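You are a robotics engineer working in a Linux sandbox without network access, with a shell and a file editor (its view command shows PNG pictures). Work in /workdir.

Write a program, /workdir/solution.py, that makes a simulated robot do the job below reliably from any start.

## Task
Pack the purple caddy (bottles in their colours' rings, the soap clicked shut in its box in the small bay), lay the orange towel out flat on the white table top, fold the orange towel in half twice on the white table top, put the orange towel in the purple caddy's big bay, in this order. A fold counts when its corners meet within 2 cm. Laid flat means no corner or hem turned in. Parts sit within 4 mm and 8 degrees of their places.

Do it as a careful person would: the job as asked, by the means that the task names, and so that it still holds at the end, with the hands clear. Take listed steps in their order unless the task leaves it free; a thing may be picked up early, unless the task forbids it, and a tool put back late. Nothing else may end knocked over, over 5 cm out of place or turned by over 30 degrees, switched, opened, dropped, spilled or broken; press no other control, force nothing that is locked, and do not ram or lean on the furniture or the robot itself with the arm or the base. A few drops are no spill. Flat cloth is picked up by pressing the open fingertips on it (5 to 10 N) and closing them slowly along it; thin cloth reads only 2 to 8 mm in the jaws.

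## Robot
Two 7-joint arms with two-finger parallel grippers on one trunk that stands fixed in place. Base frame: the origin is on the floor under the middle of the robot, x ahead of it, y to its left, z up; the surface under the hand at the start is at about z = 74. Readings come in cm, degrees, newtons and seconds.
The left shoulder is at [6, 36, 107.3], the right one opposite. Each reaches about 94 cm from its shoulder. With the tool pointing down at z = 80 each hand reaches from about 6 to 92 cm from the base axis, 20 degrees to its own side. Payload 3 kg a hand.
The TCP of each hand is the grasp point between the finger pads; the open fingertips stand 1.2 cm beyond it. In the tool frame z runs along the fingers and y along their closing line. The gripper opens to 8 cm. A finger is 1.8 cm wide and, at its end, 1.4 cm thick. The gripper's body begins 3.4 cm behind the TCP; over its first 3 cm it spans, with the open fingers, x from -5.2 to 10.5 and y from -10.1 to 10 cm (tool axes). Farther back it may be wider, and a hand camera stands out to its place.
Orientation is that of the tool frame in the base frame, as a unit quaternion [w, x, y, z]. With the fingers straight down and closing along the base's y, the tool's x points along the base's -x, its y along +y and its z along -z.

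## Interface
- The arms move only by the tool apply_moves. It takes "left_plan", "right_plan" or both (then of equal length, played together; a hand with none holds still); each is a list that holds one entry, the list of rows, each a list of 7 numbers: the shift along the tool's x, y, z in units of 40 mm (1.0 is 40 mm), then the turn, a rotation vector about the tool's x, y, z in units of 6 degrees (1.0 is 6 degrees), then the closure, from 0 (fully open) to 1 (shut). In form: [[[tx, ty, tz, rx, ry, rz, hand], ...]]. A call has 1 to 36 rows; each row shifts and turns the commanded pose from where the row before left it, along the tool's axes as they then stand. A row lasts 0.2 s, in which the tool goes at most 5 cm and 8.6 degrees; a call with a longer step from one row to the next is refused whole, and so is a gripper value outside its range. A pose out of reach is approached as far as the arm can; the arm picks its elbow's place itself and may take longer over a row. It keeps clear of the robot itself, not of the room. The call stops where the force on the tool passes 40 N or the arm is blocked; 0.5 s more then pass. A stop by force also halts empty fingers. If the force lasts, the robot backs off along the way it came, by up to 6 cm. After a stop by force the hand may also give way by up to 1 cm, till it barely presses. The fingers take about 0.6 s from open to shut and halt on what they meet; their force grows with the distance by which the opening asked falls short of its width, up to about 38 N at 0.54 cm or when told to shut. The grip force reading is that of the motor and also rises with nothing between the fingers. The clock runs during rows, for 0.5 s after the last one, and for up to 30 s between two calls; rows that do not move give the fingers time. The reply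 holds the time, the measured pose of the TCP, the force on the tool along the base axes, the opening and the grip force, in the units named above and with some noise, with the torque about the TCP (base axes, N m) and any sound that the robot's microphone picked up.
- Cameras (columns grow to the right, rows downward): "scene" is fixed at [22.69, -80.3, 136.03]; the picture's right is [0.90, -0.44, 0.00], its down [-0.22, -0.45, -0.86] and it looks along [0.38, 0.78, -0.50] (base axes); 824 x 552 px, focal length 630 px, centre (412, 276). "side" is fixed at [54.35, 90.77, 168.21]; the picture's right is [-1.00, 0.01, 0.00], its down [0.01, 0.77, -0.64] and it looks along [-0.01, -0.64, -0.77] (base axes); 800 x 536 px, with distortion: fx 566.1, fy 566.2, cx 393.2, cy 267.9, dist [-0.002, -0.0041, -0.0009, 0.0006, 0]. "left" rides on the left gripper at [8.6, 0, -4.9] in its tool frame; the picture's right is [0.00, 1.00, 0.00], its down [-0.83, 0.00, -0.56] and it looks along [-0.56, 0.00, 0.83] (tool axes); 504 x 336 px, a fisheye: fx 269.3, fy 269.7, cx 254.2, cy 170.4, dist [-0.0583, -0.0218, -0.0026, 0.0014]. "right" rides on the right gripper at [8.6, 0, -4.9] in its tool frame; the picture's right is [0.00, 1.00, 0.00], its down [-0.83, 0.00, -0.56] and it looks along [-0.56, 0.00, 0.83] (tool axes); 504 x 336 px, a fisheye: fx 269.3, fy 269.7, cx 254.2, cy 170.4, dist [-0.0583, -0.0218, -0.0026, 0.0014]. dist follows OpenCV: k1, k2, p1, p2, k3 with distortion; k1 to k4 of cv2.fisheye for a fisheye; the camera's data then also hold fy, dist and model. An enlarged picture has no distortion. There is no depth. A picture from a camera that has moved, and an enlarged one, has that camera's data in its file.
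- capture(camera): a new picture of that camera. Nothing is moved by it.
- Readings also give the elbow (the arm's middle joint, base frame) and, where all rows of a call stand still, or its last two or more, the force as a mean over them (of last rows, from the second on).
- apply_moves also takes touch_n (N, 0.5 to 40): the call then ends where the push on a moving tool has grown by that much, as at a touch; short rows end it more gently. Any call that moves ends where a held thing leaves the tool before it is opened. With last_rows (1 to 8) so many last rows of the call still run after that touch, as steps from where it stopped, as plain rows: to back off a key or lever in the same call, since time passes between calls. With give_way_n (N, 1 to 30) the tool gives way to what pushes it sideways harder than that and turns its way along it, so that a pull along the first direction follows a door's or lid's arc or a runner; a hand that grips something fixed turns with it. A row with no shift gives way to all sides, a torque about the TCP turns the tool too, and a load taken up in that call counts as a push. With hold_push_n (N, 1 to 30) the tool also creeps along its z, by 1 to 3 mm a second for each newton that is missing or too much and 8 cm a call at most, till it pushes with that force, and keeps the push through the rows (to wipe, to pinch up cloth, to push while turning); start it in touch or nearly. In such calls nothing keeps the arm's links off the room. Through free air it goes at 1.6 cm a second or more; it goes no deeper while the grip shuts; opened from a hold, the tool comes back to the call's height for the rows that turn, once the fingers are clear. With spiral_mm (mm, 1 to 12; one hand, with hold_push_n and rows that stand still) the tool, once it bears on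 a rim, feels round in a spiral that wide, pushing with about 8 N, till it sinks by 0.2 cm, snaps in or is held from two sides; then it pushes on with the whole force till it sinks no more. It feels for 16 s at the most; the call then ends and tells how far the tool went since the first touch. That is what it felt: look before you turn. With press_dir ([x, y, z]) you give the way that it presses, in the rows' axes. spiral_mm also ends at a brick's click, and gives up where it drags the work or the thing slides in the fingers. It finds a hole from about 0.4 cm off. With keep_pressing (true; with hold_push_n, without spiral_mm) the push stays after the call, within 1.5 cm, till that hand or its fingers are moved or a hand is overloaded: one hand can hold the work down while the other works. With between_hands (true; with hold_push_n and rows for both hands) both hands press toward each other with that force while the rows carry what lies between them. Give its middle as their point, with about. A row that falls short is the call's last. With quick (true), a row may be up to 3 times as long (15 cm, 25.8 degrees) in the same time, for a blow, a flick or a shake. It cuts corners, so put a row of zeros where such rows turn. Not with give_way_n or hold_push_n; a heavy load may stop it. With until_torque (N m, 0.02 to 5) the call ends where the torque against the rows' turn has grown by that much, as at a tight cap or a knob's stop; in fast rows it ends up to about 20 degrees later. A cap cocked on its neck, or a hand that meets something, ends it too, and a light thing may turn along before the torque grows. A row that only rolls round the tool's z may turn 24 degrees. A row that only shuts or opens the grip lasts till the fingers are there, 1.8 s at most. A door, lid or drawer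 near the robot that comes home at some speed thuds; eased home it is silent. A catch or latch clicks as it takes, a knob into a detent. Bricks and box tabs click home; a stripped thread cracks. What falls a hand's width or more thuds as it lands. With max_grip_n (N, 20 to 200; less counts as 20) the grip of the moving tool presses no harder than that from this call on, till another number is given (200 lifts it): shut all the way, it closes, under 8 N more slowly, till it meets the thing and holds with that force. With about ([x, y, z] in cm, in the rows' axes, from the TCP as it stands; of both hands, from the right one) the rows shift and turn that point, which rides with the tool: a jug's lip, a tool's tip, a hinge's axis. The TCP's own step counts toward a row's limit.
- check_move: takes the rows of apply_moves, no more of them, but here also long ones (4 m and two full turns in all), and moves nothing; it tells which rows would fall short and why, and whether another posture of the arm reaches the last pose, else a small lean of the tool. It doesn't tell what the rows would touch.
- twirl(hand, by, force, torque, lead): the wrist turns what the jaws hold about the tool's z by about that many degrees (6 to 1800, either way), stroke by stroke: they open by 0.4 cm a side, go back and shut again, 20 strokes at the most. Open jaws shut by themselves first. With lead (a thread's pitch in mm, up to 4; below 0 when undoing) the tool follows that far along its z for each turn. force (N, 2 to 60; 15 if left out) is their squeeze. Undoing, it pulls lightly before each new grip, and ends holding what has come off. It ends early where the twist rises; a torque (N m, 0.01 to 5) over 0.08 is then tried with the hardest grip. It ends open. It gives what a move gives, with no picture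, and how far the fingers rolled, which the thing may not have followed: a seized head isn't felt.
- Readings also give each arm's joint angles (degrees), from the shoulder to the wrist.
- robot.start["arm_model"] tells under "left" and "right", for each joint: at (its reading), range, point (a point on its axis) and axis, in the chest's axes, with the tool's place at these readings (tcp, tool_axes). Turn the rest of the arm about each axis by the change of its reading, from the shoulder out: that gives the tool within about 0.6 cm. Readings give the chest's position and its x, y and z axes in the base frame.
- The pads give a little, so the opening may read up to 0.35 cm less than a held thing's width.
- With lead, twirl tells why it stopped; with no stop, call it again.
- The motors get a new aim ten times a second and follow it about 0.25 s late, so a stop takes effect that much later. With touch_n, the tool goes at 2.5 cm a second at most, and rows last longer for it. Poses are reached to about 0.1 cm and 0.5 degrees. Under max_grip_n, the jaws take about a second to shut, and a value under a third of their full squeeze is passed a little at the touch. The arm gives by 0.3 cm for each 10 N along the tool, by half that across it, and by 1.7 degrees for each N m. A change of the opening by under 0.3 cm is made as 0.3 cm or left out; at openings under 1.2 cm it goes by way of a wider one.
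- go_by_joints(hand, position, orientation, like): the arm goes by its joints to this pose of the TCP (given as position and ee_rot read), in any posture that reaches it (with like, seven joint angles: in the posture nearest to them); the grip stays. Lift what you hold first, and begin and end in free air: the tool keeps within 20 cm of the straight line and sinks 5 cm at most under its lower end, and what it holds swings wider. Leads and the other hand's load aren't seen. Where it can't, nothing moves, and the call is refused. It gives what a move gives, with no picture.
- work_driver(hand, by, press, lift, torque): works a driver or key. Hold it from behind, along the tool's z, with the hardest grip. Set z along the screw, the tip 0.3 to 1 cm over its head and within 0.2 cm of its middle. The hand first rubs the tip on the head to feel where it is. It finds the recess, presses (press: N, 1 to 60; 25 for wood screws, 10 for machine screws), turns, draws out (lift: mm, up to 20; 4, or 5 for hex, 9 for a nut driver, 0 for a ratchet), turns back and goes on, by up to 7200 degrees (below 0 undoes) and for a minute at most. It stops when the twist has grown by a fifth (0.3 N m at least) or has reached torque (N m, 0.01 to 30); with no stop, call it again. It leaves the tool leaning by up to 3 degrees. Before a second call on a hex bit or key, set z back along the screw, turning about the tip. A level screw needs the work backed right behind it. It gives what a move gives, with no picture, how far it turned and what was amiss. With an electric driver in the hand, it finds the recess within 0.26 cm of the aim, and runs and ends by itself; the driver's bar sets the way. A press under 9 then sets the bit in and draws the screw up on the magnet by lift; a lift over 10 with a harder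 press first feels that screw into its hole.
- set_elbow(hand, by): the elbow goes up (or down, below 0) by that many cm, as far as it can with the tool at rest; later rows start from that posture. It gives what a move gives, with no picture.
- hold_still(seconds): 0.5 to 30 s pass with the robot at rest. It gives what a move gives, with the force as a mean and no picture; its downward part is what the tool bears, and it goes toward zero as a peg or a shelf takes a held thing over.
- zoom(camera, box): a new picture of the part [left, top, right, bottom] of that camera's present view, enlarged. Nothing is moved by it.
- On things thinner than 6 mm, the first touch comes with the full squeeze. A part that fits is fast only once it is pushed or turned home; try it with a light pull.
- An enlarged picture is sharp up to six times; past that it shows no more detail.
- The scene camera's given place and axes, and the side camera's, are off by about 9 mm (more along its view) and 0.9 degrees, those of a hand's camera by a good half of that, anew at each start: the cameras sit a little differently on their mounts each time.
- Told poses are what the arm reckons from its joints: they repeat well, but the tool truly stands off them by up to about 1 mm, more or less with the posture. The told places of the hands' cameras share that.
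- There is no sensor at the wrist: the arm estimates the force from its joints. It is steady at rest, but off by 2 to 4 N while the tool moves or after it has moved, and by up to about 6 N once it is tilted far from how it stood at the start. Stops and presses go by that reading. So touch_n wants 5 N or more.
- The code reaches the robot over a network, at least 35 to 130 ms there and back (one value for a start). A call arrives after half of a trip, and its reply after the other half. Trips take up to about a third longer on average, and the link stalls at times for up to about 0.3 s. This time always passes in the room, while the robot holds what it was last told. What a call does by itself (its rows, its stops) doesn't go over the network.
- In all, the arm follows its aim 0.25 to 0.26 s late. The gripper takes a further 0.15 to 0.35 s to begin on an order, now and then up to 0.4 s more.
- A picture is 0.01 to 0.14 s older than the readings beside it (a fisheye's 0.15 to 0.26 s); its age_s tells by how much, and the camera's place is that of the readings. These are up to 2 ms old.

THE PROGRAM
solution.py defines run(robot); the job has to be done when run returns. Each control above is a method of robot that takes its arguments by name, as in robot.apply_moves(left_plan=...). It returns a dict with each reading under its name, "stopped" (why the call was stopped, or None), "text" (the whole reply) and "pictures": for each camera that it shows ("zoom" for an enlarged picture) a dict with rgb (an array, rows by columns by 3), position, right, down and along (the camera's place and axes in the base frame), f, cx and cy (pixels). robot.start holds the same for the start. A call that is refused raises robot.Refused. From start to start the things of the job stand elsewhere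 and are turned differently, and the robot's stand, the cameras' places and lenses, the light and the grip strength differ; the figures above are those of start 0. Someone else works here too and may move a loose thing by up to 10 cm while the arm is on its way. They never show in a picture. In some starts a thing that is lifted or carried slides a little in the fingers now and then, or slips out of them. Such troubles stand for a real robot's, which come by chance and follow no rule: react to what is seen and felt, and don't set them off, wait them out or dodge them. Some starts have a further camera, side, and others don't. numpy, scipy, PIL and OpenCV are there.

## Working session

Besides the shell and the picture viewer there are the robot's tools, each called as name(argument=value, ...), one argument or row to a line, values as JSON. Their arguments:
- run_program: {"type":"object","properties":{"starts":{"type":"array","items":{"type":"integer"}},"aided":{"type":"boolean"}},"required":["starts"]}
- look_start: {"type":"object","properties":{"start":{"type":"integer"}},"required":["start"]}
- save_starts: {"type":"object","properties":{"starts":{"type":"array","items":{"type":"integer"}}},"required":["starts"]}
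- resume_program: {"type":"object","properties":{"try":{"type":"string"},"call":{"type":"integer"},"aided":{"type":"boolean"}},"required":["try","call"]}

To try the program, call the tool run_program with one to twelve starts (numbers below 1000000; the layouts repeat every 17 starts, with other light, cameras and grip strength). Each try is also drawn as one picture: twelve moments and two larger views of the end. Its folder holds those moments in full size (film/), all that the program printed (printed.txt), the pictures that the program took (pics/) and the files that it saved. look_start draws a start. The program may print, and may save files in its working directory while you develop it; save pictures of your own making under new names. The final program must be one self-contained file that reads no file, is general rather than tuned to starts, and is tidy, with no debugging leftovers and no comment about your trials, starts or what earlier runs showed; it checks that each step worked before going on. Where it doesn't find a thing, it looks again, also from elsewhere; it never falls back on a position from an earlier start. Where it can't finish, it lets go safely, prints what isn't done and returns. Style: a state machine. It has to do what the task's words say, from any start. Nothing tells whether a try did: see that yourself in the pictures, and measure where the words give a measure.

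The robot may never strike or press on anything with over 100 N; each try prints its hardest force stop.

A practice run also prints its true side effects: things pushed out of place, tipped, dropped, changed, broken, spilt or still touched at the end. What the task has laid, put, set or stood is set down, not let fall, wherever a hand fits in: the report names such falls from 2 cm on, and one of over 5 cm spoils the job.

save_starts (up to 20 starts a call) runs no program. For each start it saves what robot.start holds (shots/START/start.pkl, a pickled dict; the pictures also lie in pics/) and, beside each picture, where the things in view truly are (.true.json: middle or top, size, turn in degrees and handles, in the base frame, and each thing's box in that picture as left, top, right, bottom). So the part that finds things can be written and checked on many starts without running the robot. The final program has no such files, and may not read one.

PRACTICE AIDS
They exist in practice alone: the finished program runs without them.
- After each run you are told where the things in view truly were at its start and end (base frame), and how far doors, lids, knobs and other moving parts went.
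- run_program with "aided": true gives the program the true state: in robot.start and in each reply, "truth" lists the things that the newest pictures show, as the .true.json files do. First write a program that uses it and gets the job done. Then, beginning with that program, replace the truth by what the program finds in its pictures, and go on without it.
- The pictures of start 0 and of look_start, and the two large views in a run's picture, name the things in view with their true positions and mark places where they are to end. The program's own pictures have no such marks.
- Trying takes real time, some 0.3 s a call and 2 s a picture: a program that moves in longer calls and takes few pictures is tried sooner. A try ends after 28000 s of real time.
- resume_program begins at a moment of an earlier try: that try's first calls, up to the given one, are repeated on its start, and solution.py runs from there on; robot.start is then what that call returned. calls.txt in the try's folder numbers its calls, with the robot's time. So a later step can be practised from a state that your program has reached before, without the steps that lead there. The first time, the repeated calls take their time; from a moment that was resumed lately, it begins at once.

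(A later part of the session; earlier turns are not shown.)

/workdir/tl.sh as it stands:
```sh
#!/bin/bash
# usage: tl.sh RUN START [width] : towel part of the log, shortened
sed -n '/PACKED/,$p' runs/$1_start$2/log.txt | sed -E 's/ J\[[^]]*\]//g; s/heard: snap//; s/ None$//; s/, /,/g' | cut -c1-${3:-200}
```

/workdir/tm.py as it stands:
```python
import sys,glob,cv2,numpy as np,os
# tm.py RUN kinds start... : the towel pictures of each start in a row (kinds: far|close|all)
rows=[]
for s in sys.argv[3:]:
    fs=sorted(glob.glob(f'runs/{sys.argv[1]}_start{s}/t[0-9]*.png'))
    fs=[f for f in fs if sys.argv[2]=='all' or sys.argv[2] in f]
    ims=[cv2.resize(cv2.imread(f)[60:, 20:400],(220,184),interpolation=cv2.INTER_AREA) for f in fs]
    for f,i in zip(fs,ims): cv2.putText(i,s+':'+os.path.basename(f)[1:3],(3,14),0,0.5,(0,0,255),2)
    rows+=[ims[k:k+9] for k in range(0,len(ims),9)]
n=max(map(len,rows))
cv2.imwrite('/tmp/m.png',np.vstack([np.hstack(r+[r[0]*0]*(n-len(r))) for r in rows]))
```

View /tmp/m.png

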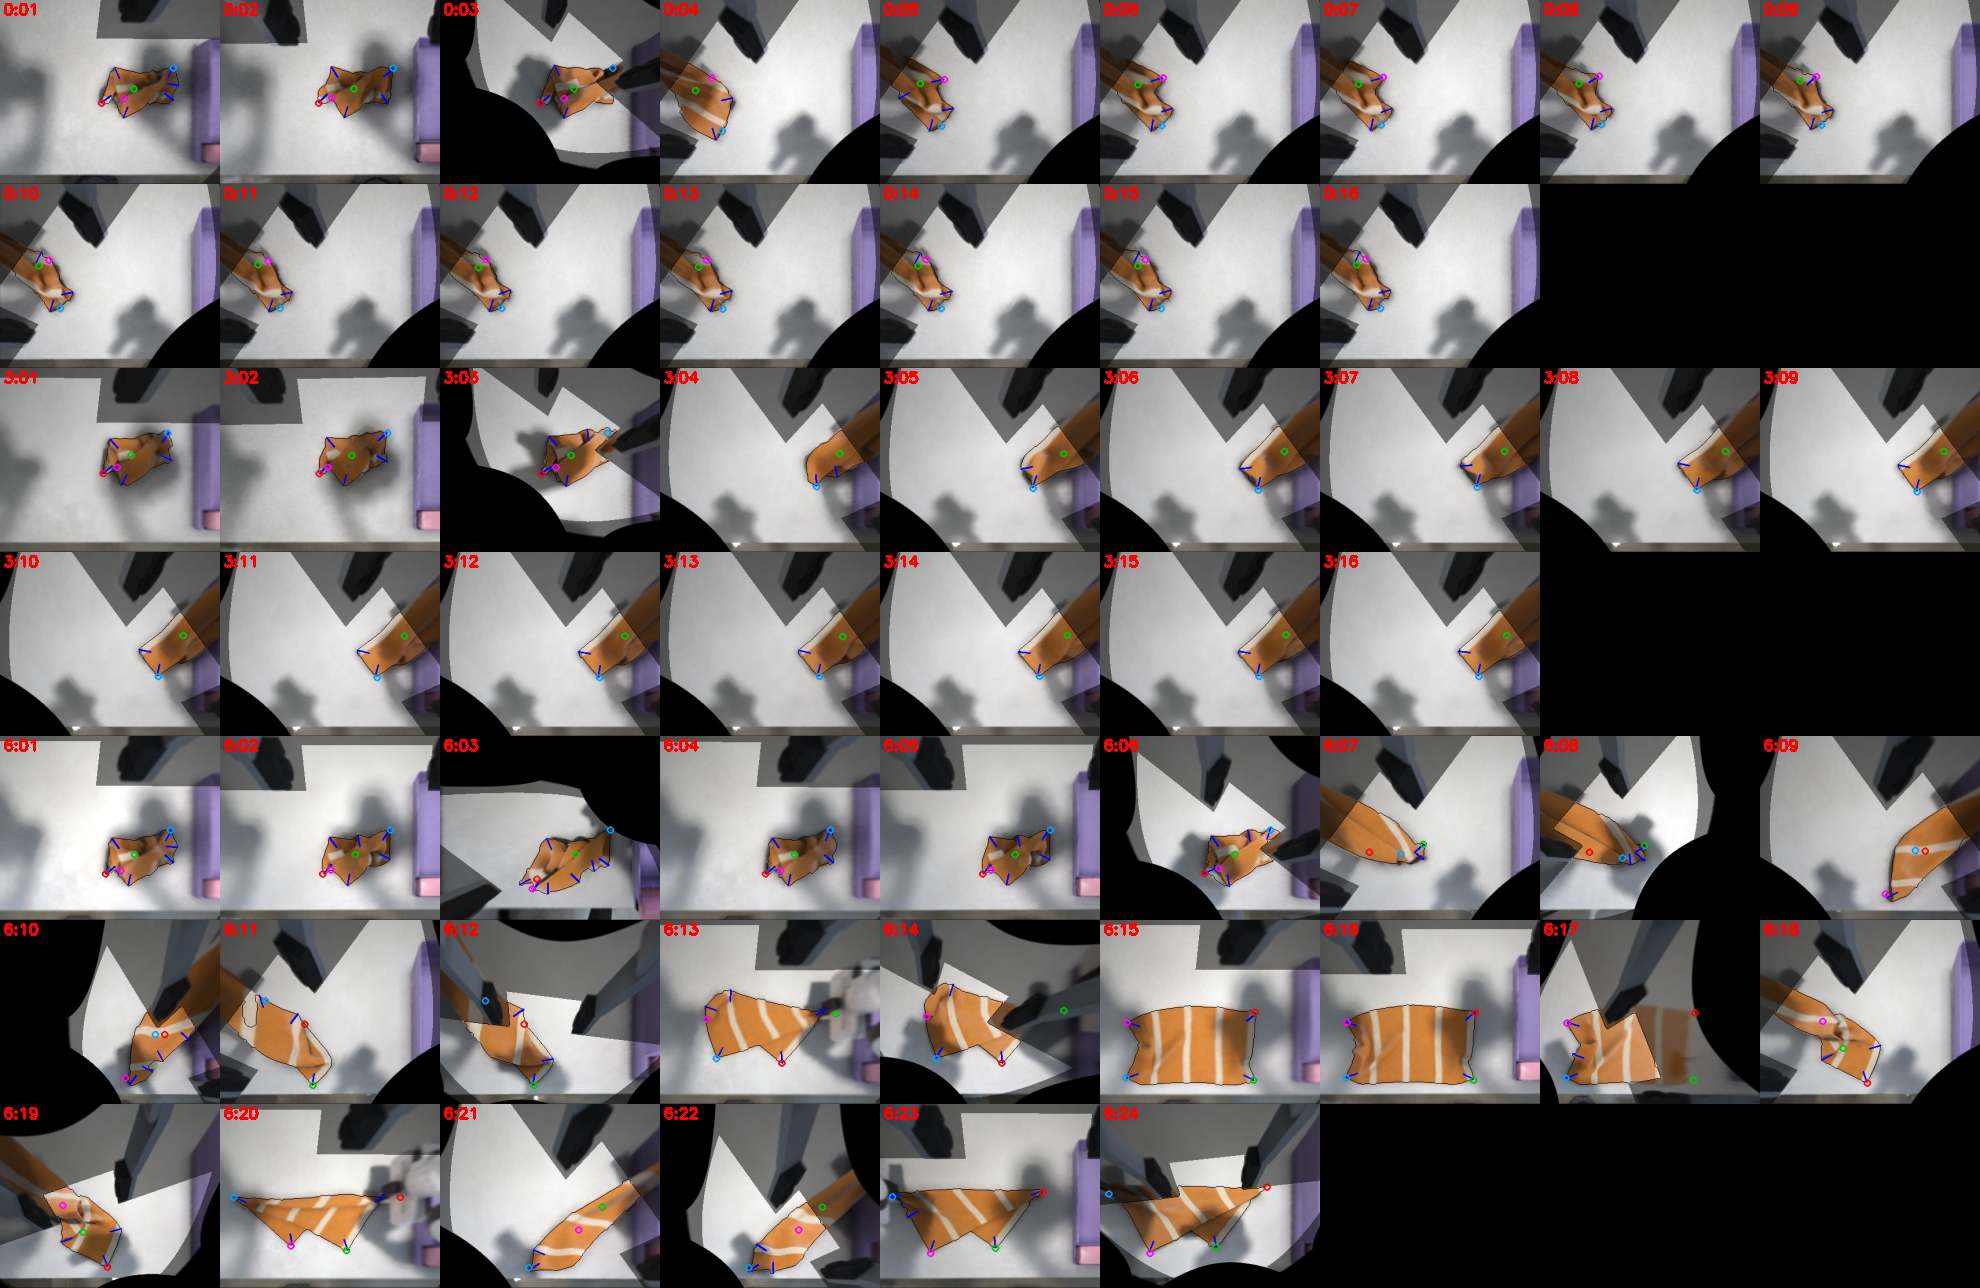

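```bash
cd /workdir; python3 tm.py 040 all 8 10 15; ./tl.sh 040 15 400 | grep -E "SETBACK" | head -3;  grep -E "SETBACK" runs/040_start15/log.txt | tail -9 | cut -c 1-600
```

```text
[ 752] SETBACK the left hand did not get to [65.2 28.4 77.1]: stopped in row 26 (left hand): the arm was blocked; the commanded pose is now the measured one 465.0 l [62.9,28.31,77.93] F[-1.1,-1.8,0.9] w0.42 r [62.89,-14.86,77.89] F[0.8,0.9,-2.6] w0.49  stopped in row 26 (left hand): the arm was blocked; the commanded pose is now the measured
[1016] SETBACK the left hand did not get to [65.2 30.2 77.1]: stopped in row 21 (left hand): the arm was blocked; the commanded pose is now the measured one 564.2 l [54.99,29.22,84.98] F[0.2,0.2,0.8] w0.42 r [55.45,-16.93,84.42] F[-0.5,-1.5,-1.2] w0.24  stopped in row 21 (left hand): the arm was blocked; the commanded pose is now the measured
[1043] SETBACK the left hand did not get to [65.2 30.2 77.1]: stopped in row 21 (left hand): the arm was blocked; the commanded pose is now the measured one 575.6 l [55.68,30.09,84.12] F[-0.9,-1.5,1.4] w0.42 r [55.7,-16.82,83.96] F[0.6,-0.9,-2.7] w0.24  stopped in row 21 (left hand): the arm was blocked; the commanded pose is now the measured
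[ 752] SETBACK the left hand did not get to [65.2 28.4 77.1]: stopped in row 26 (left hand): the arm was blocked; the commanded pose is now the measured one 465.0 l [62.9, 28.31, 77.93] F[-1.1, -1.8, 0.9] w0.42 J[-49, 57, 58, 115, -67, 50, -42] r [62.89, -14.86, 77.89] F[0.8, 0.9, -2.6] w0.49 J[20, 37, 1, 113, -1, 30, -69] heard: snap stopped in row 26 (left hand): the arm was blocked; the commanded pose is now the measured
[1016] SETBACK the left hand did not get to [65.2 30.2 77.1]: stopped in row 21 (left hand): the arm was blocked; the commanded pose is now the measured one 564.2 l [54.99, 29.22, 84.98] F[0.2, 0.2, 0.8] w0.42 J[-66, 44, 71, 134, -61, 48, -41] r [55.45, -16.93, 84.42] F[-0.5, -1.5, -1.2] w0.24 J[10, 19, 10, 131, -7, 30, -64] heard: snap stopped in row 21 (left hand): the arm was blocked; the commanded pose is now the measured
[1043] SETBACK the left hand did not get to [65.2 30.2 77.1]: stopped in row 21 (left hand): the arm was blocked; the commanded pose is now the measured one 575.6 l [55.68, 30.09, 84.12] F[-0.9, -1.5, 1.4] w0.42 J[-67, 50, 72, 132, -67, 53, -40] r [55.7, -16.82, 83.96] F[0.6, -0.9, -2.7] w0.24 J[12, 20, 9, 131, -6, 30, -64] heard: snap stopped in row 21 (left hand): the arm was blocked; the commanded pose is now the measured
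[1074] SETBACK the left hand did not get to [65.2 30.2 77.1]: stopped in row 22 (left hand): the arm was blocked; the commanded pose is now the measured one 587.4 l [57.54, 30.2, 82.15] F[-0.5, -1.4, -0.1] w0.42 J[-65, 57, 70, 128, -73, 57, -38] r [57.54, -16.63, 82.18] F[1.3, -1.5, -2.5] w0.24 J[13, 25, 8, 127, -6, 29, -65] heard: snap stopped in row 22 (left hand): the arm was blocked; the commanded pose is now the measured
[1104] SETBACK the left hand did not get to [65.2 30.2 77.1]: stopped in row 24 (left hand): the arm was blocked; the commanded pose is now the measured one 599.5 l [59.19, 30.12, 80.41] F[0.0, -3.0, 1.7] w0.42 J[-64, 66, 71, 123, -78, 62, -38] r [59.36, -16.72, 80.45] F[0.6, 0.3, -2.7] w0.24 J[13, 29, 6, 122, -6, 29, -66] heard: snap stopped in row 24 (left hand): the arm was blocked; the commanded pose is now the measured
[1252] SETBACK the left hand did not get to [44.2 25.  77.1]: stopped in row 7 (left hand): the force on the tool passed its limit at 40 N (the readings are from after the stop); the commanded pose is now the measured one 651.6 l [72.77, 24.41, 102.74] F[-1.0, -4.9, 2.6] w0.42 J[-43, 61, 84, 86, -64, 89, -49] r [72.83, -11.61, 101.9] F[0.3, -0.8, -2.2] w0.45 J[9, 33, 14, 80, -8, 68, -65] heard: snap stopped in row 7 (left hand): the force on the tool passed its limit at 40 N (the readings
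[1265] SETBACK the left hand did not get to [44.2 25.1 77.1]: stopped in row 6 (left hand): the force on the tool passed its limit at 40 N (the readings are from after the stop); the commanded pose is now the measured one 657.2 l [72.77, 24.86, 103.86] F[-1.3, -2.7, 2.3] w0.42 J[-44, 61, 85, 86, -62, 89, -49] r [72.73, -11.67, 103.21] F[0.9, 1.2, -1.5] w0.45 J[9, 32, 14, 80, -8, 70, -65] heard: snap stopped in row 6 (left hand): the force on the tool passed its limit at 40 N (the readings
[1279] SETBACK the left hand did not get to [44.2 25.1 77.1]: stopped in row 6 (left hand): the force on the tool passed its limit at 40 N (the readings are from after the stop); the commanded pose is now the measured one 662.8 l [72.59, 24.88, 103.95] F[-0.5, -1.6, 1.8] w0.42 J[-44, 60, 84, 86, -61, 88, -50] r [72.79, -11.73, 103.47] F[0.5, 0.1, -3.5] w0.45 J[9, 32, 14, 79, -8, 70, -66] heard: snap stopped in row 6 (left hand): the force on the tool passed its limit at 40 N (the readings
```

View /tmp/m.png

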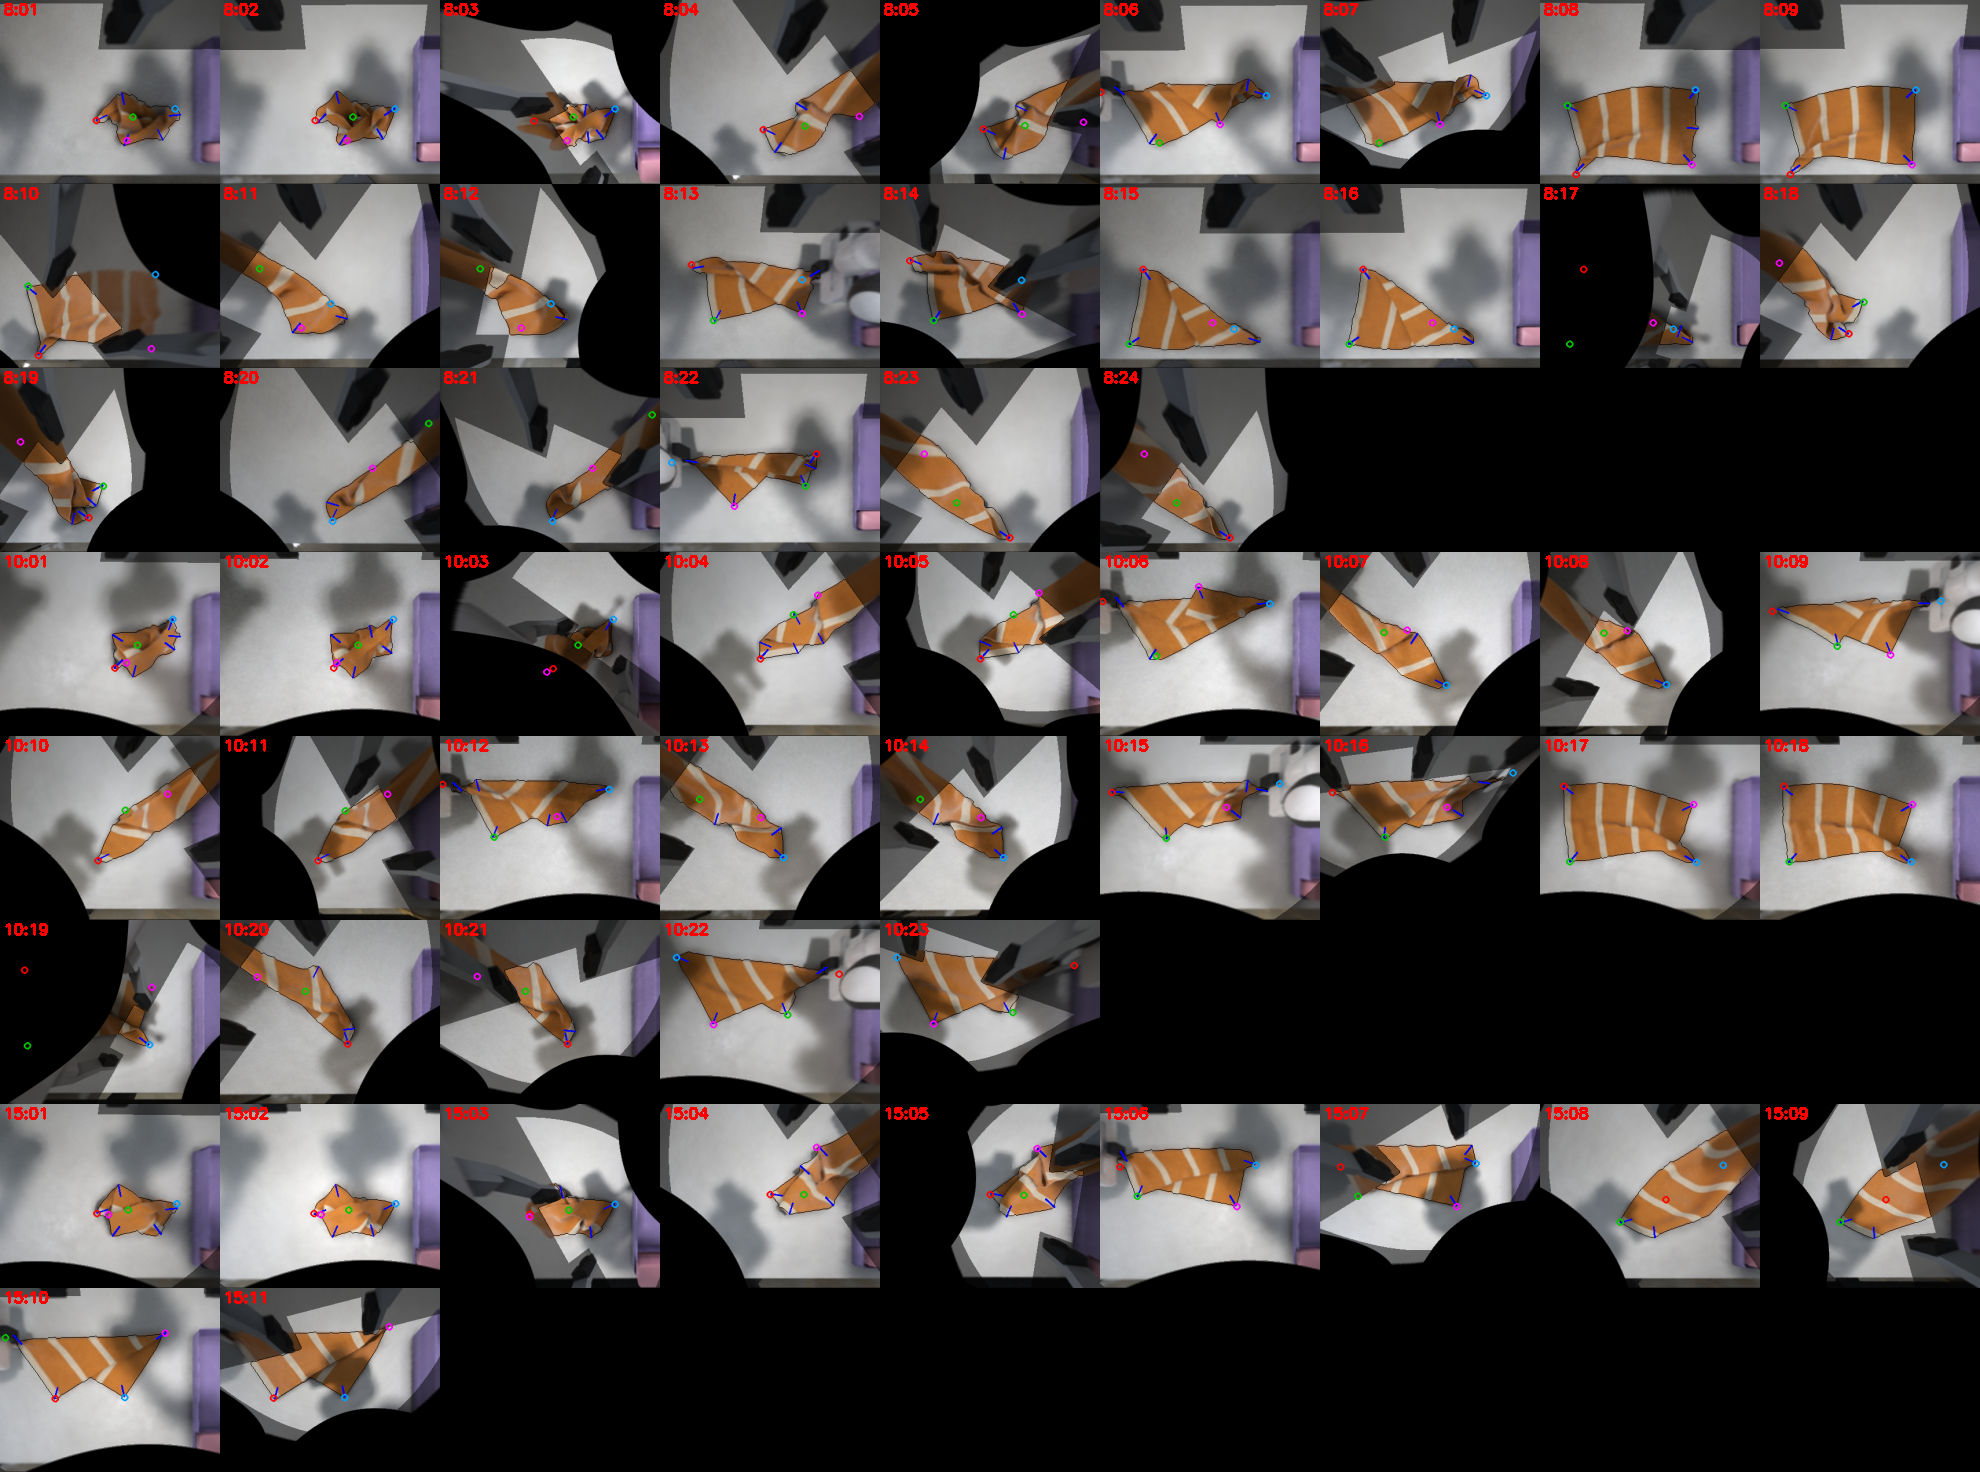

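```bash
cd /workdir; cat dev/x_cloth.py; ls runs | tr '\n' ' '
```

```text
PARK = {h: Pose(np.array([28., 50. * SIDE[h], 108.]), 10. * SIDE[h]) for h in HANDS}
def corners(rig, tag='', cam='scene'):
    t = truth(rig, cam).get('orange towel')
    if t is None:
        t = truth(rig, 'side').get('orange towel')
    if t is None: log(tag, 'no truth'); return None
    log(tag, t['own_corners'], 'open', t.get('lies_open'), 'top', t['top_z'], {k: v for k, v in t.items() if k not in ('own_corners', 'lies_open', 'top_z', 'name', 'corners', 'centre')})
    return np.array(t['own_corners'])

def shot(rig, h, tag=''):
    r = rig.robot.capture(camera=h)
    t = {t['name']: t for t in r.get('truth', [])}.get('orange towel')
    if t: log('   true', tag, t['own_corners'], 'open', t.get('lies_open'), 'top', t['top_z']); rig.true = np.array(t['own_corners'])
    return View(r['pictures'][h])

def pinch(rig, poses, w=6.5, z0=77.5, rows=8, sink=0.25):
    for h in poses: rig.opening[h] = w
    rig.go({h: q.at_height(max(84, min(rig.aim[h].p[2], 90))) for h, q in poses.items()})
    for h in poses: rig.untwist(h)
    rig.go({h: q.at_height(z0) for h, q in poses.items()})
    for h, q in poses.items():
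        rig.move({h: q.at_height(75.35)}, 0.35, touch_n=7)
    st(rig, 'down', poses)
    rig.move({h: rig.aim[h].raised(-sink) for h in poses}); st(rig, 'sunk', poses)
    plans = {h: [[0, 0, 0.001, 0, 0, 0, float(1 - x / 8)] for x in np.linspace(w, 0, rows + 1)[1:]] + [[0.] * 6 + [1.]] for h in poses}
    s = rig.play(plans)
    for h in poses: rig.opening[h] = 0.
    if s:
        st(rig, 'stop', poses); rig.grip({h: 0. for h in poses})
        for h in poses: rig.aim[h] = rig.pose(h)
    st(rig, 'pinched', poses)

def press(rig, P, z0=78., extra=0.1):
    for h in P: rig.opening[h] = 0.
    rig.go({h: P[h].at_height(86) for h in P})
    for h in P: rig.untwist(h)
    rig.go({h: P[h].at_height(z0) for h in P})
    for h in P: rig.move({h: P[h].at_height(75.4)}, 0.35, touch_n=7)
    rig.move({h: rig.aim[h].raised(-extra) for h in P}); st(rig, 'press', P)

def flip(hand, p, yaw, lean=np.zeros(2), pref=0):
    return max([Pose(np.array(p, float), yaw + f, lean) for f in (0, 180)], key=lambda q: -abs(wrap(q.yaw - pref)))

class Towel:
    def __init__(s, view, C):
        s.chart = ch = Chart(C + [-27, 11.7], C + [45, 82], 74.5)
        m, ok = view.sample(view.mask('orange'), ch.points)
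        m = cv2.morphologyEx(((m > 0.5) & ok).astype(np.uint8), cv2.MORPH_OPEN, ch.disc(0.3))
        big = largest_part(cv2.morphologyEx(np.pad(m, 20), cv2.MORPH_CLOSE, ch.disc(2.6))[20:-20, 20:-20] > 0)
        s.mask = ndimage.binary_fill_holes(big)
        s.edge = ch.contour(s.mask); s.pts = ch.xy[s.mask]; s.area = len(s.pts) * 0.04
    def inward(s, p, r=5.0):
        near = s.pts[np.linalg.norm(s.pts - p, axis=1) < r]
        return unit(near.mean(0) - p), len(near) * 0.04 / (np.pi * r * r)
    def extreme(s, d):
        return s.edge[np.argmax(s.edge @ d)]
    def tips(s, r=4.0):
        fill = ndimage.convolve(s.mask.astype(float), s.chart.disc(r) / s.chart.disc(r).sum(), mode='constant')
        ij = np.round((s.edge - s.chart.low) / 0.2).astype(int); f = fill[ij[:, 0], ij[:, 1]]
        out = []
        for k in np.argsort(f):
            if f[k] < 0.42 and all(norm(s.edge[k] - q) > 5 for q, _ in out): out.append((s.edge[k], f[k]))
        return out

def overview(rig, h, xy, C, z=112):
    rig.go({h: [rig.aim[h].at_height(max(95, rig.aim[h].p[2])), Pose(at(xy, z), 0, np.array([-20., 0]))]})
    t = Towel(shot(rig, h, 'over'), C); log('area', t.area, 'tips', [(np.round(p, 1).tolist(), round(float(f), 2)) for p, f in t.tips()])
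    return t

def grab_tip(rig, h, t, p, C, depth=4.0):
    d, _ = t.inward(p)
    g = flip(h, at(p + d * depth, 90), heading(d), pref=-60 * SIDE[h])
    if reach_margin(h, g) < 0: g = replace(g, yaw=g.yaw + 180)
    rig.go({h: [rig.aim[h].at_height(max(rig.aim[h].p[2], 92)), g]})
    t = Towel(shot(rig, h, 'close'), C)
    p2 = min(t.tips(), key=lambda q: norm(q[0] - p))[0]
    d, f = t.inward(p2); log('tip', p, p2, d, f)
    pinch(rig, {h: flip(h, at(p2 + d * depth, 76), heading(d), pref=g.yaw)})
    shot(rig, h, 'pinched')

def watch(rig, h, p):
    s = SIDE[h]
    return Pose(np.array([36., p[1] + 42 * s, 100]), -75. * s, direction(-75. * s) * 40)

def two(rig, x, z, mid, gap, step=3, yaw=-90, **k):
    xs = np.atleast_1d(x); zs = np.atleast_1d(z)
    return rig.move({h: [Pose(np.array([a, mid + SIDE[h] * gap / 2, b], float), yaw * SIDE[h]) for a, b in zip(xs, zs)] for h in HANDS}, step, **k)

def peek(rig, cam, p, r=12, tag=''):
    v = View(rig.robot.start['pictures'][cam] if cam in rig.robot.start.get('pictures', {}) else rig.cams[cam]) if cam in ('scene', 'side') and False else rig.cams[cam]
    c = v.project(np.array(p, float)); s = r * v.focal[0] / norm(np.array(p) - v.p)
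    H, W = v.rgb.shape[:2]
    box = [int(max(0, c[0] - s)), int(max(0, c[1] - s * .75)), int(min(W, c[0] + s)), int(min(H, c[1] + s * .75))]
    r = rig.robot.zoom(camera=cam, box=box)
    t = {t['name']: t for t in r.get('truth', [])}.get('orange towel')
    if t: log('   true', tag, t['own_corners'], 'open', t.get('lies_open'), 'top', t['top_z']); rig.true = np.array(t['own_corners'])

def cams(rig, *names):
    rig.cams = {n: View(rig.robot.capture(camera=n)['pictures'][n]) for n in names}
002_start0 003_start0 004_start0 004_start1 005_start0 006_start0 007_start0 008_start0 009_start0 010_start0 011_start0 012_start0 013_start0 014_start0 015_start0 016_start10 017_start0 018_start0 019_start0 020_start0 021_start0 022_start0 023_start0 023_start10 023_start18 023_start21 023_start3 023_start41 024_start0 024_start15 024_start3 025_start1 025_start10 025_start15 025_start2 025_start4 025_start5 025_start6 025_start7 026_start4 027_start6 028_start6 029_start6 030_start6 031_start6 032_start6 033_start6 034_start6 035_start0 035_start1 035_start10 035_start12 035_start15 035_start16 035_start2 035_start3 035_start4 035_start5 035_start6 035_start8 036_start10 036_start11 036_start13 036_start14 036_start15 036_start2 036_start3 036_start4 036_start5 036_start7 036_start8 036_start9 037_start10 037_start13 037_start14 037_start15 037_start19 037_start20 037_start28 037_start33 038_start11 038_start14 038_start20 038_start34 038_start35 038_start4 038_start40 038_start42 038_start44 038_start46 038_start49 038_start5 039_start0 039_start1 039_start10 039_start15 039_start16 039_start3 039_start6 039_start8 040_start0 040_start10 040_start15 040_start3 040_start6 040_start8 
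```

```bash
cd /workdir; cat dev/view.py dev/world.py
```

```text
# ---------------------------------------------------------------- pictures

# colour: middle hue, spread of hue, least saturation
COLOURS = {"orange": (27, 11, 0.36), "pink": (333, 23, 0.17), "yellow": (52, 13, 0.22),
           "purple": (257, 25, 0.17), "green": (170, 22, 0.25), "red": (3, 12, 0.38)}


class View:
    """One picture with its camera. `mount` corrects the camera's told place and axes;
    `opening` is that of the fingers which stand in a hand's picture."""

    def __init__(self, picture, mount=np.zeros(6), opening=None):
        self.opening = opening
        self.focal = np.array([picture["f"], picture.get("fy", picture["f"])], float)
        self.centre = np.array([picture["cx"], picture["cy"]], float)
        self.fisheye = np.array(picture["dist"][:4]) if picture.get("model") == "fisheye" else None
        axes = np.array([picture["right"], picture["down"], picture["along"]], float).T
        self.told = np.array(picture["position"], float), Rotation.from_matrix(axes).as_matrix()
        self.remount(mount)
        smooth = cv2.GaussianBlur(picture["rgb"].astype(np.float32), (0, 0), 0.7)
        self.rgb = smooth / self.tint(picture["rgb"]).astype(np.float32)

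    def remount(self, mount):
        self.p = self.told[0] + self.told[1] @ mount[:3]
        self.R = self.told[1] @ turn(mount[3:])

    @staticmethod
    def tint(rgb):
        """The colour cast of the picture's bright greys, which are mostly the table."""
        pixels = cv2.blur(rgb, (5, 5))[::3, ::3].reshape(-1, 3).astype(float)
        top = pixels.max(axis=1)
        grey = pixels[(np.ptp(pixels, axis=1) < 0.22 * top) & (top < 250) & (top > 40)]
        if len(grey) < 50:
            return np.ones(3)
        grey = grey[grey.sum(axis=1) >= np.median(grey.sum(axis=1))]
        return np.median(grey / grey.mean(axis=1, keepdims=True), axis=0)

    def local(self, points):
        return (np.asarray(points, float) - self.p) @ self.R

    def project(self, points):
        """The pixels of these points of the room, and which of them are in sight."""
        local = self.local(points)
        slopes = local[..., :2] / np.maximum(local[..., 2:], 1e-3)
        seen = local[..., 2] > 1.0
        if self.opening is not None:
            between_fingers = (abs(slopes[..., 0]) < (self.opening - 1.2) / 19.0) & (slopes[..., 1] < 0.5)
            seen &= between_fingers | (slopes[..., 1] < 0.28)
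        if self.fisheye is not None:
            radius = np.maximum(np.linalg.norm(slopes, axis=-1, keepdims=True), 1e-9)
            angle = np.arctan(radius)
            slopes = slopes / radius * angle * np.polyval(np.r_[self.fisheye[::-1], 1.0], angle ** 2)
            seen &= angle[..., 0] < 1.0
        pixels = slopes * self.focal + self.centre
        return pixels, seen & ((pixels > 1.0) & (pixels < np.array(self.rgb.shape[1::-1]) - 2.0)).all(axis=-1)


class Chart:
    """What one view shows of a plane, laid out as a grid of cells between two corners."""

    def __init__(self, view, low, high, cell=0.2, origin=UP * TABLE_Z, axes=np.eye(3)):
        self.view, self.low, self.cell, self.origin, self.axes = view, np.array(low, float), cell, origin, axes
        x, y = np.meshgrid(np.arange(low[0], high[0], cell), np.arange(low[1], high[1], cell), indexing="ij")
        self.xy = np.stack([x, y], axis=-1)
        pixels, self.seen = view.project(self.points(self.xy))
        self.seen[[0, -1]] = self.seen[:, [0, -1]] = False
        self.rgb = cv2.remap(view.rgb, pixels.clip(-9.0, 9999.0).astype(np.float32), None, cv2.INTER_LINEAR)
        self.hue, self.saturation, self.brightness = cv2.split(cv2.cvtColor(self.rgb, cv2.COLOR_RGB2HSV))

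    @staticmethod
    def facing(view, centre, radius):
        """The chart round a point, square to the line of sight."""
        back = unit(view.p - centre)
        across = unit(np.cross(view.R[:, 1], back))
        cell = max(norm(view.p - centre) / view.focal[0] / 1.3, radius / 250.0)
        return Chart(view, [-radius] * 2, [radius] * 2, cell, centre, np.array([across, np.cross(back, across), back]))

    def points(self, xy):
        return self.origin + xy @ self.axes[:2]

    def cast(self, points):
        """Where these points of the room show on the chart."""
        eye, rays = self.axes @ (self.view.p - self.origin), (points - self.view.p) @ self.axes.T
        return eye[:2] - rays[..., :2] * eye[2] / np.minimum(rays[..., 2:], -0.1)

    def disc(self, radius):
        size = 2 * max(1, int(round(radius / self.cell))) + 1
        return cv2.getStructuringElement(cv2.MORPH_ELLIPSE, (size, size))

    def grown(self, mask, radius):
        """The mask with its border moved out by that radius, and by one cell at least."""
        distance = cv2.distanceTransform((~mask).astype(np.uint8), cv2.DIST_L2, cv2.DIST_MASK_PRECISE)
        return distance <= max(1.2, radius / self.cell)

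    def mask(self, colour, speck=0.2):
        middle, spread, least = COLOURS[colour]
        mask = (abs(wrap(self.hue - middle)) < spread) & (self.saturation > least) & (self.brightness > 15)
        return self.grown(~self.grown(~(mask & self.seen), speck), speck)

    def parts(self, mask, gap, least):
        """The mask's parts of at least that area, largest first; gaps up to that width are bridged."""
        labels, count = ndimage.label(self.grown(mask, gap / 2))
        areas = np.bincount(labels[mask], minlength=count + 1) * self.cell ** 2
        return [mask & (labels == k) for k in np.argsort(-areas) if k and areas[k] >= least]

    def cells(self, xy):
        index = np.round((np.asarray(xy) - self.low) / self.cell).astype(int)
        return tuple(np.moveaxis(index.clip(0, np.array(self.seen.shape) - 1), -1, 0))

    def border(self, mask):
        contours, _ = cv2.findContours(mask.astype(np.uint8), cv2.RETR_EXTERNAL, cv2.CHAIN_APPROX_NONE)
        return np.concatenate(contours)[:, 0, ::-1] * self.cell + self.low

    def inside(self, xy):
        """The cells within the convex hull of these points of the chart."""
        corners = np.round((xy - self.low) / self.cell).clip(-3e4, 3e4).astype(np.int32)[:, ::-1]
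        mask = np.zeros(self.seen.shape, np.uint8)
        return cv2.fillConvexPoly(mask, cv2.convexHull(np.ascontiguousarray(corners)), 1) > 0


BEARINGS = direction(np.arange(0.0, 360.0, 7.5))


class Outline:
    """A patch of a chart as the planes through the camera that touch it, one for each bearing.
    Bearings where the patch is cut off, or where the body `cover` may hide it, are left out."""

    def __init__(self, chart, mask, cover=None):
        self.view = chart.view
        border = chart.border(mask)
        reach = border @ BEARINGS
        cut = chart.grown(~chart.seen, 0.25 + chart.cell)[chart.cells(border)]
        extent = reach.max(axis=0)
        whole = reach[cut].max(axis=0, initial=-np.inf) < extent - 0.3
        self.whole = whole.mean()
        if cover is not None:
            whole &= (chart.cast(cover) @ BEARINGS).max(axis=0) < extent - 0.3
        bearings = BEARINGS.T[whole]
        tips = border[reach.argmax(axis=0)[whole]] + 0.4 * chart.cell * bearings
        normals = np.cross(chart.points(tips) - self.view.p, bearings @ [[0, 1], [-1, 0]] @ chart.axes[:2])
        self.normals = normals / np.linalg.norm(normals, axis=1, keepdims=True) @ self.view.R
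        self.weight = 20.0 / max(20.0, norm(chart.origin - self.view.p))

    def misfit(self, points):
        """By how much the body with these points passes the outline, weighted for distance."""
        return self.weight * (self.view.local(points) @ self.normals.T).max(axis=0)


# --------------------------------------------------------------- the table

HANDY = np.array([48.0, 0.0, TABLE_Z])       # both hands reach this part of the table with ease


class World:
    """Where the table and the things on it were last seen."""

    def __init__(self):
        self.low, self.high = np.array([15.0, -90.0]), np.array([115.0, 90.0])
        self.caddy = None
        self.rings = {}               # colour: place in the caddy
        self.loose = {}               # name: thing that is not in its place yet
        self.packed = {}              # name: thing that is in the caddy
        self.towel = []               # clouds of points round the towel

    def goal(self, thing):
        """The thing as it is to stand in the end."""
        if thing.round:
            return thing.standing(self.caddy.place(self.rings[thing.colour]), 0.0)
        if thing.name == BOX.name:
            return thing.standing(self.caddy.place(SMALL_BAY), self.caddy.yaw + 90.0)
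        box = self.loose[BOX.name]
        return thing.standing(box.place(UP * (SOAP_SEAT if thing.name == SOAP.name else LID_SEAT)), box.yaw)

    def things(self, *but):
        every = list(self.loose.values()) + [self.goal(thing) for thing in self.packed.values()]
        return [thing for thing in every if thing.name not in but]

    def lookalikes(self, thing):
        """What else has this thing's colour and is not right under or over it."""
        rings = [Thing("ring", colour, RING, p=self.caddy.place(place)) for colour, place in self.rings.items()]
        return [other for other in self.things(thing.name) + rings
                if other.colour == thing.colour and norm((other.centre - thing.centre)[:2]) > 2.0]

    def obstacles(self, *but):
        clouds = [self.caddy.place(part) for part in CADDY_PARTS]
        for thing in self.things(*but):
            clouds += [thing.points] if thing.cap is None else [thing.points, thing.place(thing.cap)]
        return Obstacles(clouds + self.towel, self.high[1])

    def grid(self, cell):
        """Places all over the table, and how far each is from its edge."""
        x, y = (np.arange(low + cell, high - cell, cell) for low, high in zip(self.low, self.high))
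        places = lattice(x, y).reshape(len(x), len(y), 2)
        return places, np.minimum(places - self.low, self.high - places).min(axis=2)

    def free_spots(self, thing, near):
        """Places on the table with room round them, those close to `near` first."""
        places, inside = self.grid(3.0)
        spots = places[inside > 7.0]
        gaps = self.obstacles(thing.name).beside(spots).min(axis=1).clip(max=10.0)
        cost = np.linalg.norm(spots - near[:2], axis=1) - 3.0 * gaps
        return [at(spots[k], TABLE_Z) for k in np.argsort(cost) if gaps[k] > thing.size[0] / 2 + 2.0]

    def low_way(self, hand, thing, start, end):
        """A way for a carried thing that keeps off the table's edge and goes round what it would have to pass over."""
        places, inside = self.grid(2.0)
        ground = self.obstacles().ground(places.reshape(-1, 2), thing.size[0] / 2 + 2.5).reshape(inside.shape)
        spokes = places - SHOULDER[hand][:2]
        radius, across = np.linalg.norm(spokes, axis=2), -SIDE[hand] * np.degrees(np.arctan2(spokes[..., 1], spokes[..., 0]))
        strain = np.maximum.reduce([radius - 74.0, 29.0 - radius, across - 64.0, 0.0 * radius])
        return cheapest_way(places, 0.8 * (ground - TABLE_Z) + 0.3 * (8.0 - inside).clip(0.0) + 3.0 * strain, start, end)

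    def transfer(self, thing, goal):
        """The next step toward the goal: all the way, or to a stop from where a hand can go on. None if there is none."""
        if not thing.upright:
            return self.righting(thing)
        into_box = thing.name in (SOAP.name, LID.name)
        round_thing, round_goal = self.obstacles(thing.name), self.obstacles(thing.name, BOX.name * into_box)
        direct = best_transfer(thing, goal, round_thing, round_goal, PITCHES[:5])
        if direct is not None and direct.score > 0.5:
            return direct
        options = [] if direct is None else [(direct.score + 1.0, direct)]
        for spot in self.free_spots(thing, HANDY)[:24:2]:
            for yaw in (0.0,) if thing.round else (0.0, 90.0, 45.0, 135.0):
                stop = thing.standing(spot, yaw)
                second = best_transfer(stop, goal, round_thing, round_goal, PITCHES[:3])
                first = second and best_transfer(thing, stop, round_thing, round_thing)
                if first and norm(spot - thing.p) + abs(wrap(yaw - thing.yaw, 180.0)) * (not thing.round) > 5.0:
                    options.append((min(first.score, second.score) + 0.1 * (first.score + second.score), first))
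            if options and max(score for score, _ in options) > 3.0:
                break
        return max(options, key=lambda option: option[0])[1] if options else None

    def can_take(self, thing):
        obstacles = self.obstacles(thing.name)
        return any(best_hold(hand, thing, pitch, PLAY_TO_TAKE, obstacles)[0] > 0.0
                   for hand in HANDS for pitch in (0.0, -20.0, 20.0))

    def righting(self, thing):
        """The step that stands a fallen thing up, or that first lays a bottle where there is room for that."""
        obstacles = self.obstacles(thing.name)
        spots = self.free_spots(thing, (thing.centre + 2.0 * HANDY) / 3.0)[:120:4]
        stops = [(thing.standing(spot, thing.yaw), RIGHTING_PITCHES) for spot in spots]
        if thing.round:
            stops += [(thing.lying(spot + UP * thing.size[0] / 2, yaw), (-90.0, 90.0))
                      for spot in spots[:6] for yaw in (180.0, 90.0, -90.0)]
        ways = (best_transfer(thing, stop, obstacles, obstacles, pitches) for stop, pitches in stops)
        return next((way for way in ways if way is not None and way.score > 0.5), None)

    def follow(self, view, name, reach, load=None):
        """Looks for a loose thing within reach of its last place and notes the new one; None if it is not seen."""
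        thing = self.loose[name]
        hiders = self.lookalikes(thing) + ([load] if load else [])
        allowed = 0.27 if thing.p[2] > TABLE_Z + 0.3 else 0.17          # its colour shines on the walls of a bay
        for span in sorted({2.0, reach}):
            for outline in outlines(view, thing, span, hiders)[:2]:
                found, misfit = fitted(thing, [outline])
                if norm(found.p - thing.p) > 1.0 or misfit > 0.08:
                    found, misfit = min((found, misfit), fitted_any_way_round(found, [outline]), key=lambda fit: fit[1])
                log('   follow', name, 'whole', outline.whole, 'misfit', misfit, 'moved', found.p - thing.p)  # DBG
                if misfit < allowed and outline.whole > (0.3 if norm(found.p - thing.p) < 1.0 else 0.9):
                    self.loose[name] = found
                    return found
        return None

    def off_place(self, thing, views, witnesses=1):
        """How far the thing is from its goal, where so many views have to show it. A ring leaves no play."""
        goal = self.goal(thing)
        log('   shown', thing.name, [shown_share(view, goal) for view in views])  # DBG
        if sum(shown_share(view, goal) > 0.72 for view in views) < witnesses:
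            return np.inf
        if thing.round:
            return 0.0
        seen = [outline for view in views for outline in outlines(view, goal, 2.0, self.lookalikes(goal))[:1]]
        found, misfit = fitted(goal, seen) if seen else (goal, np.inf)
        log('   placed', thing.name, [len(o.normals) for o in seen], misfit, found.p - goal.p, wrap(found.yaw - goal.yaw))  # DBG
        return np.inf if misfit > 0.25 or abs(wrap(found.yaw - goal.yaw, 180.0)) > 6.0 else norm(found.p - goal.p)
```

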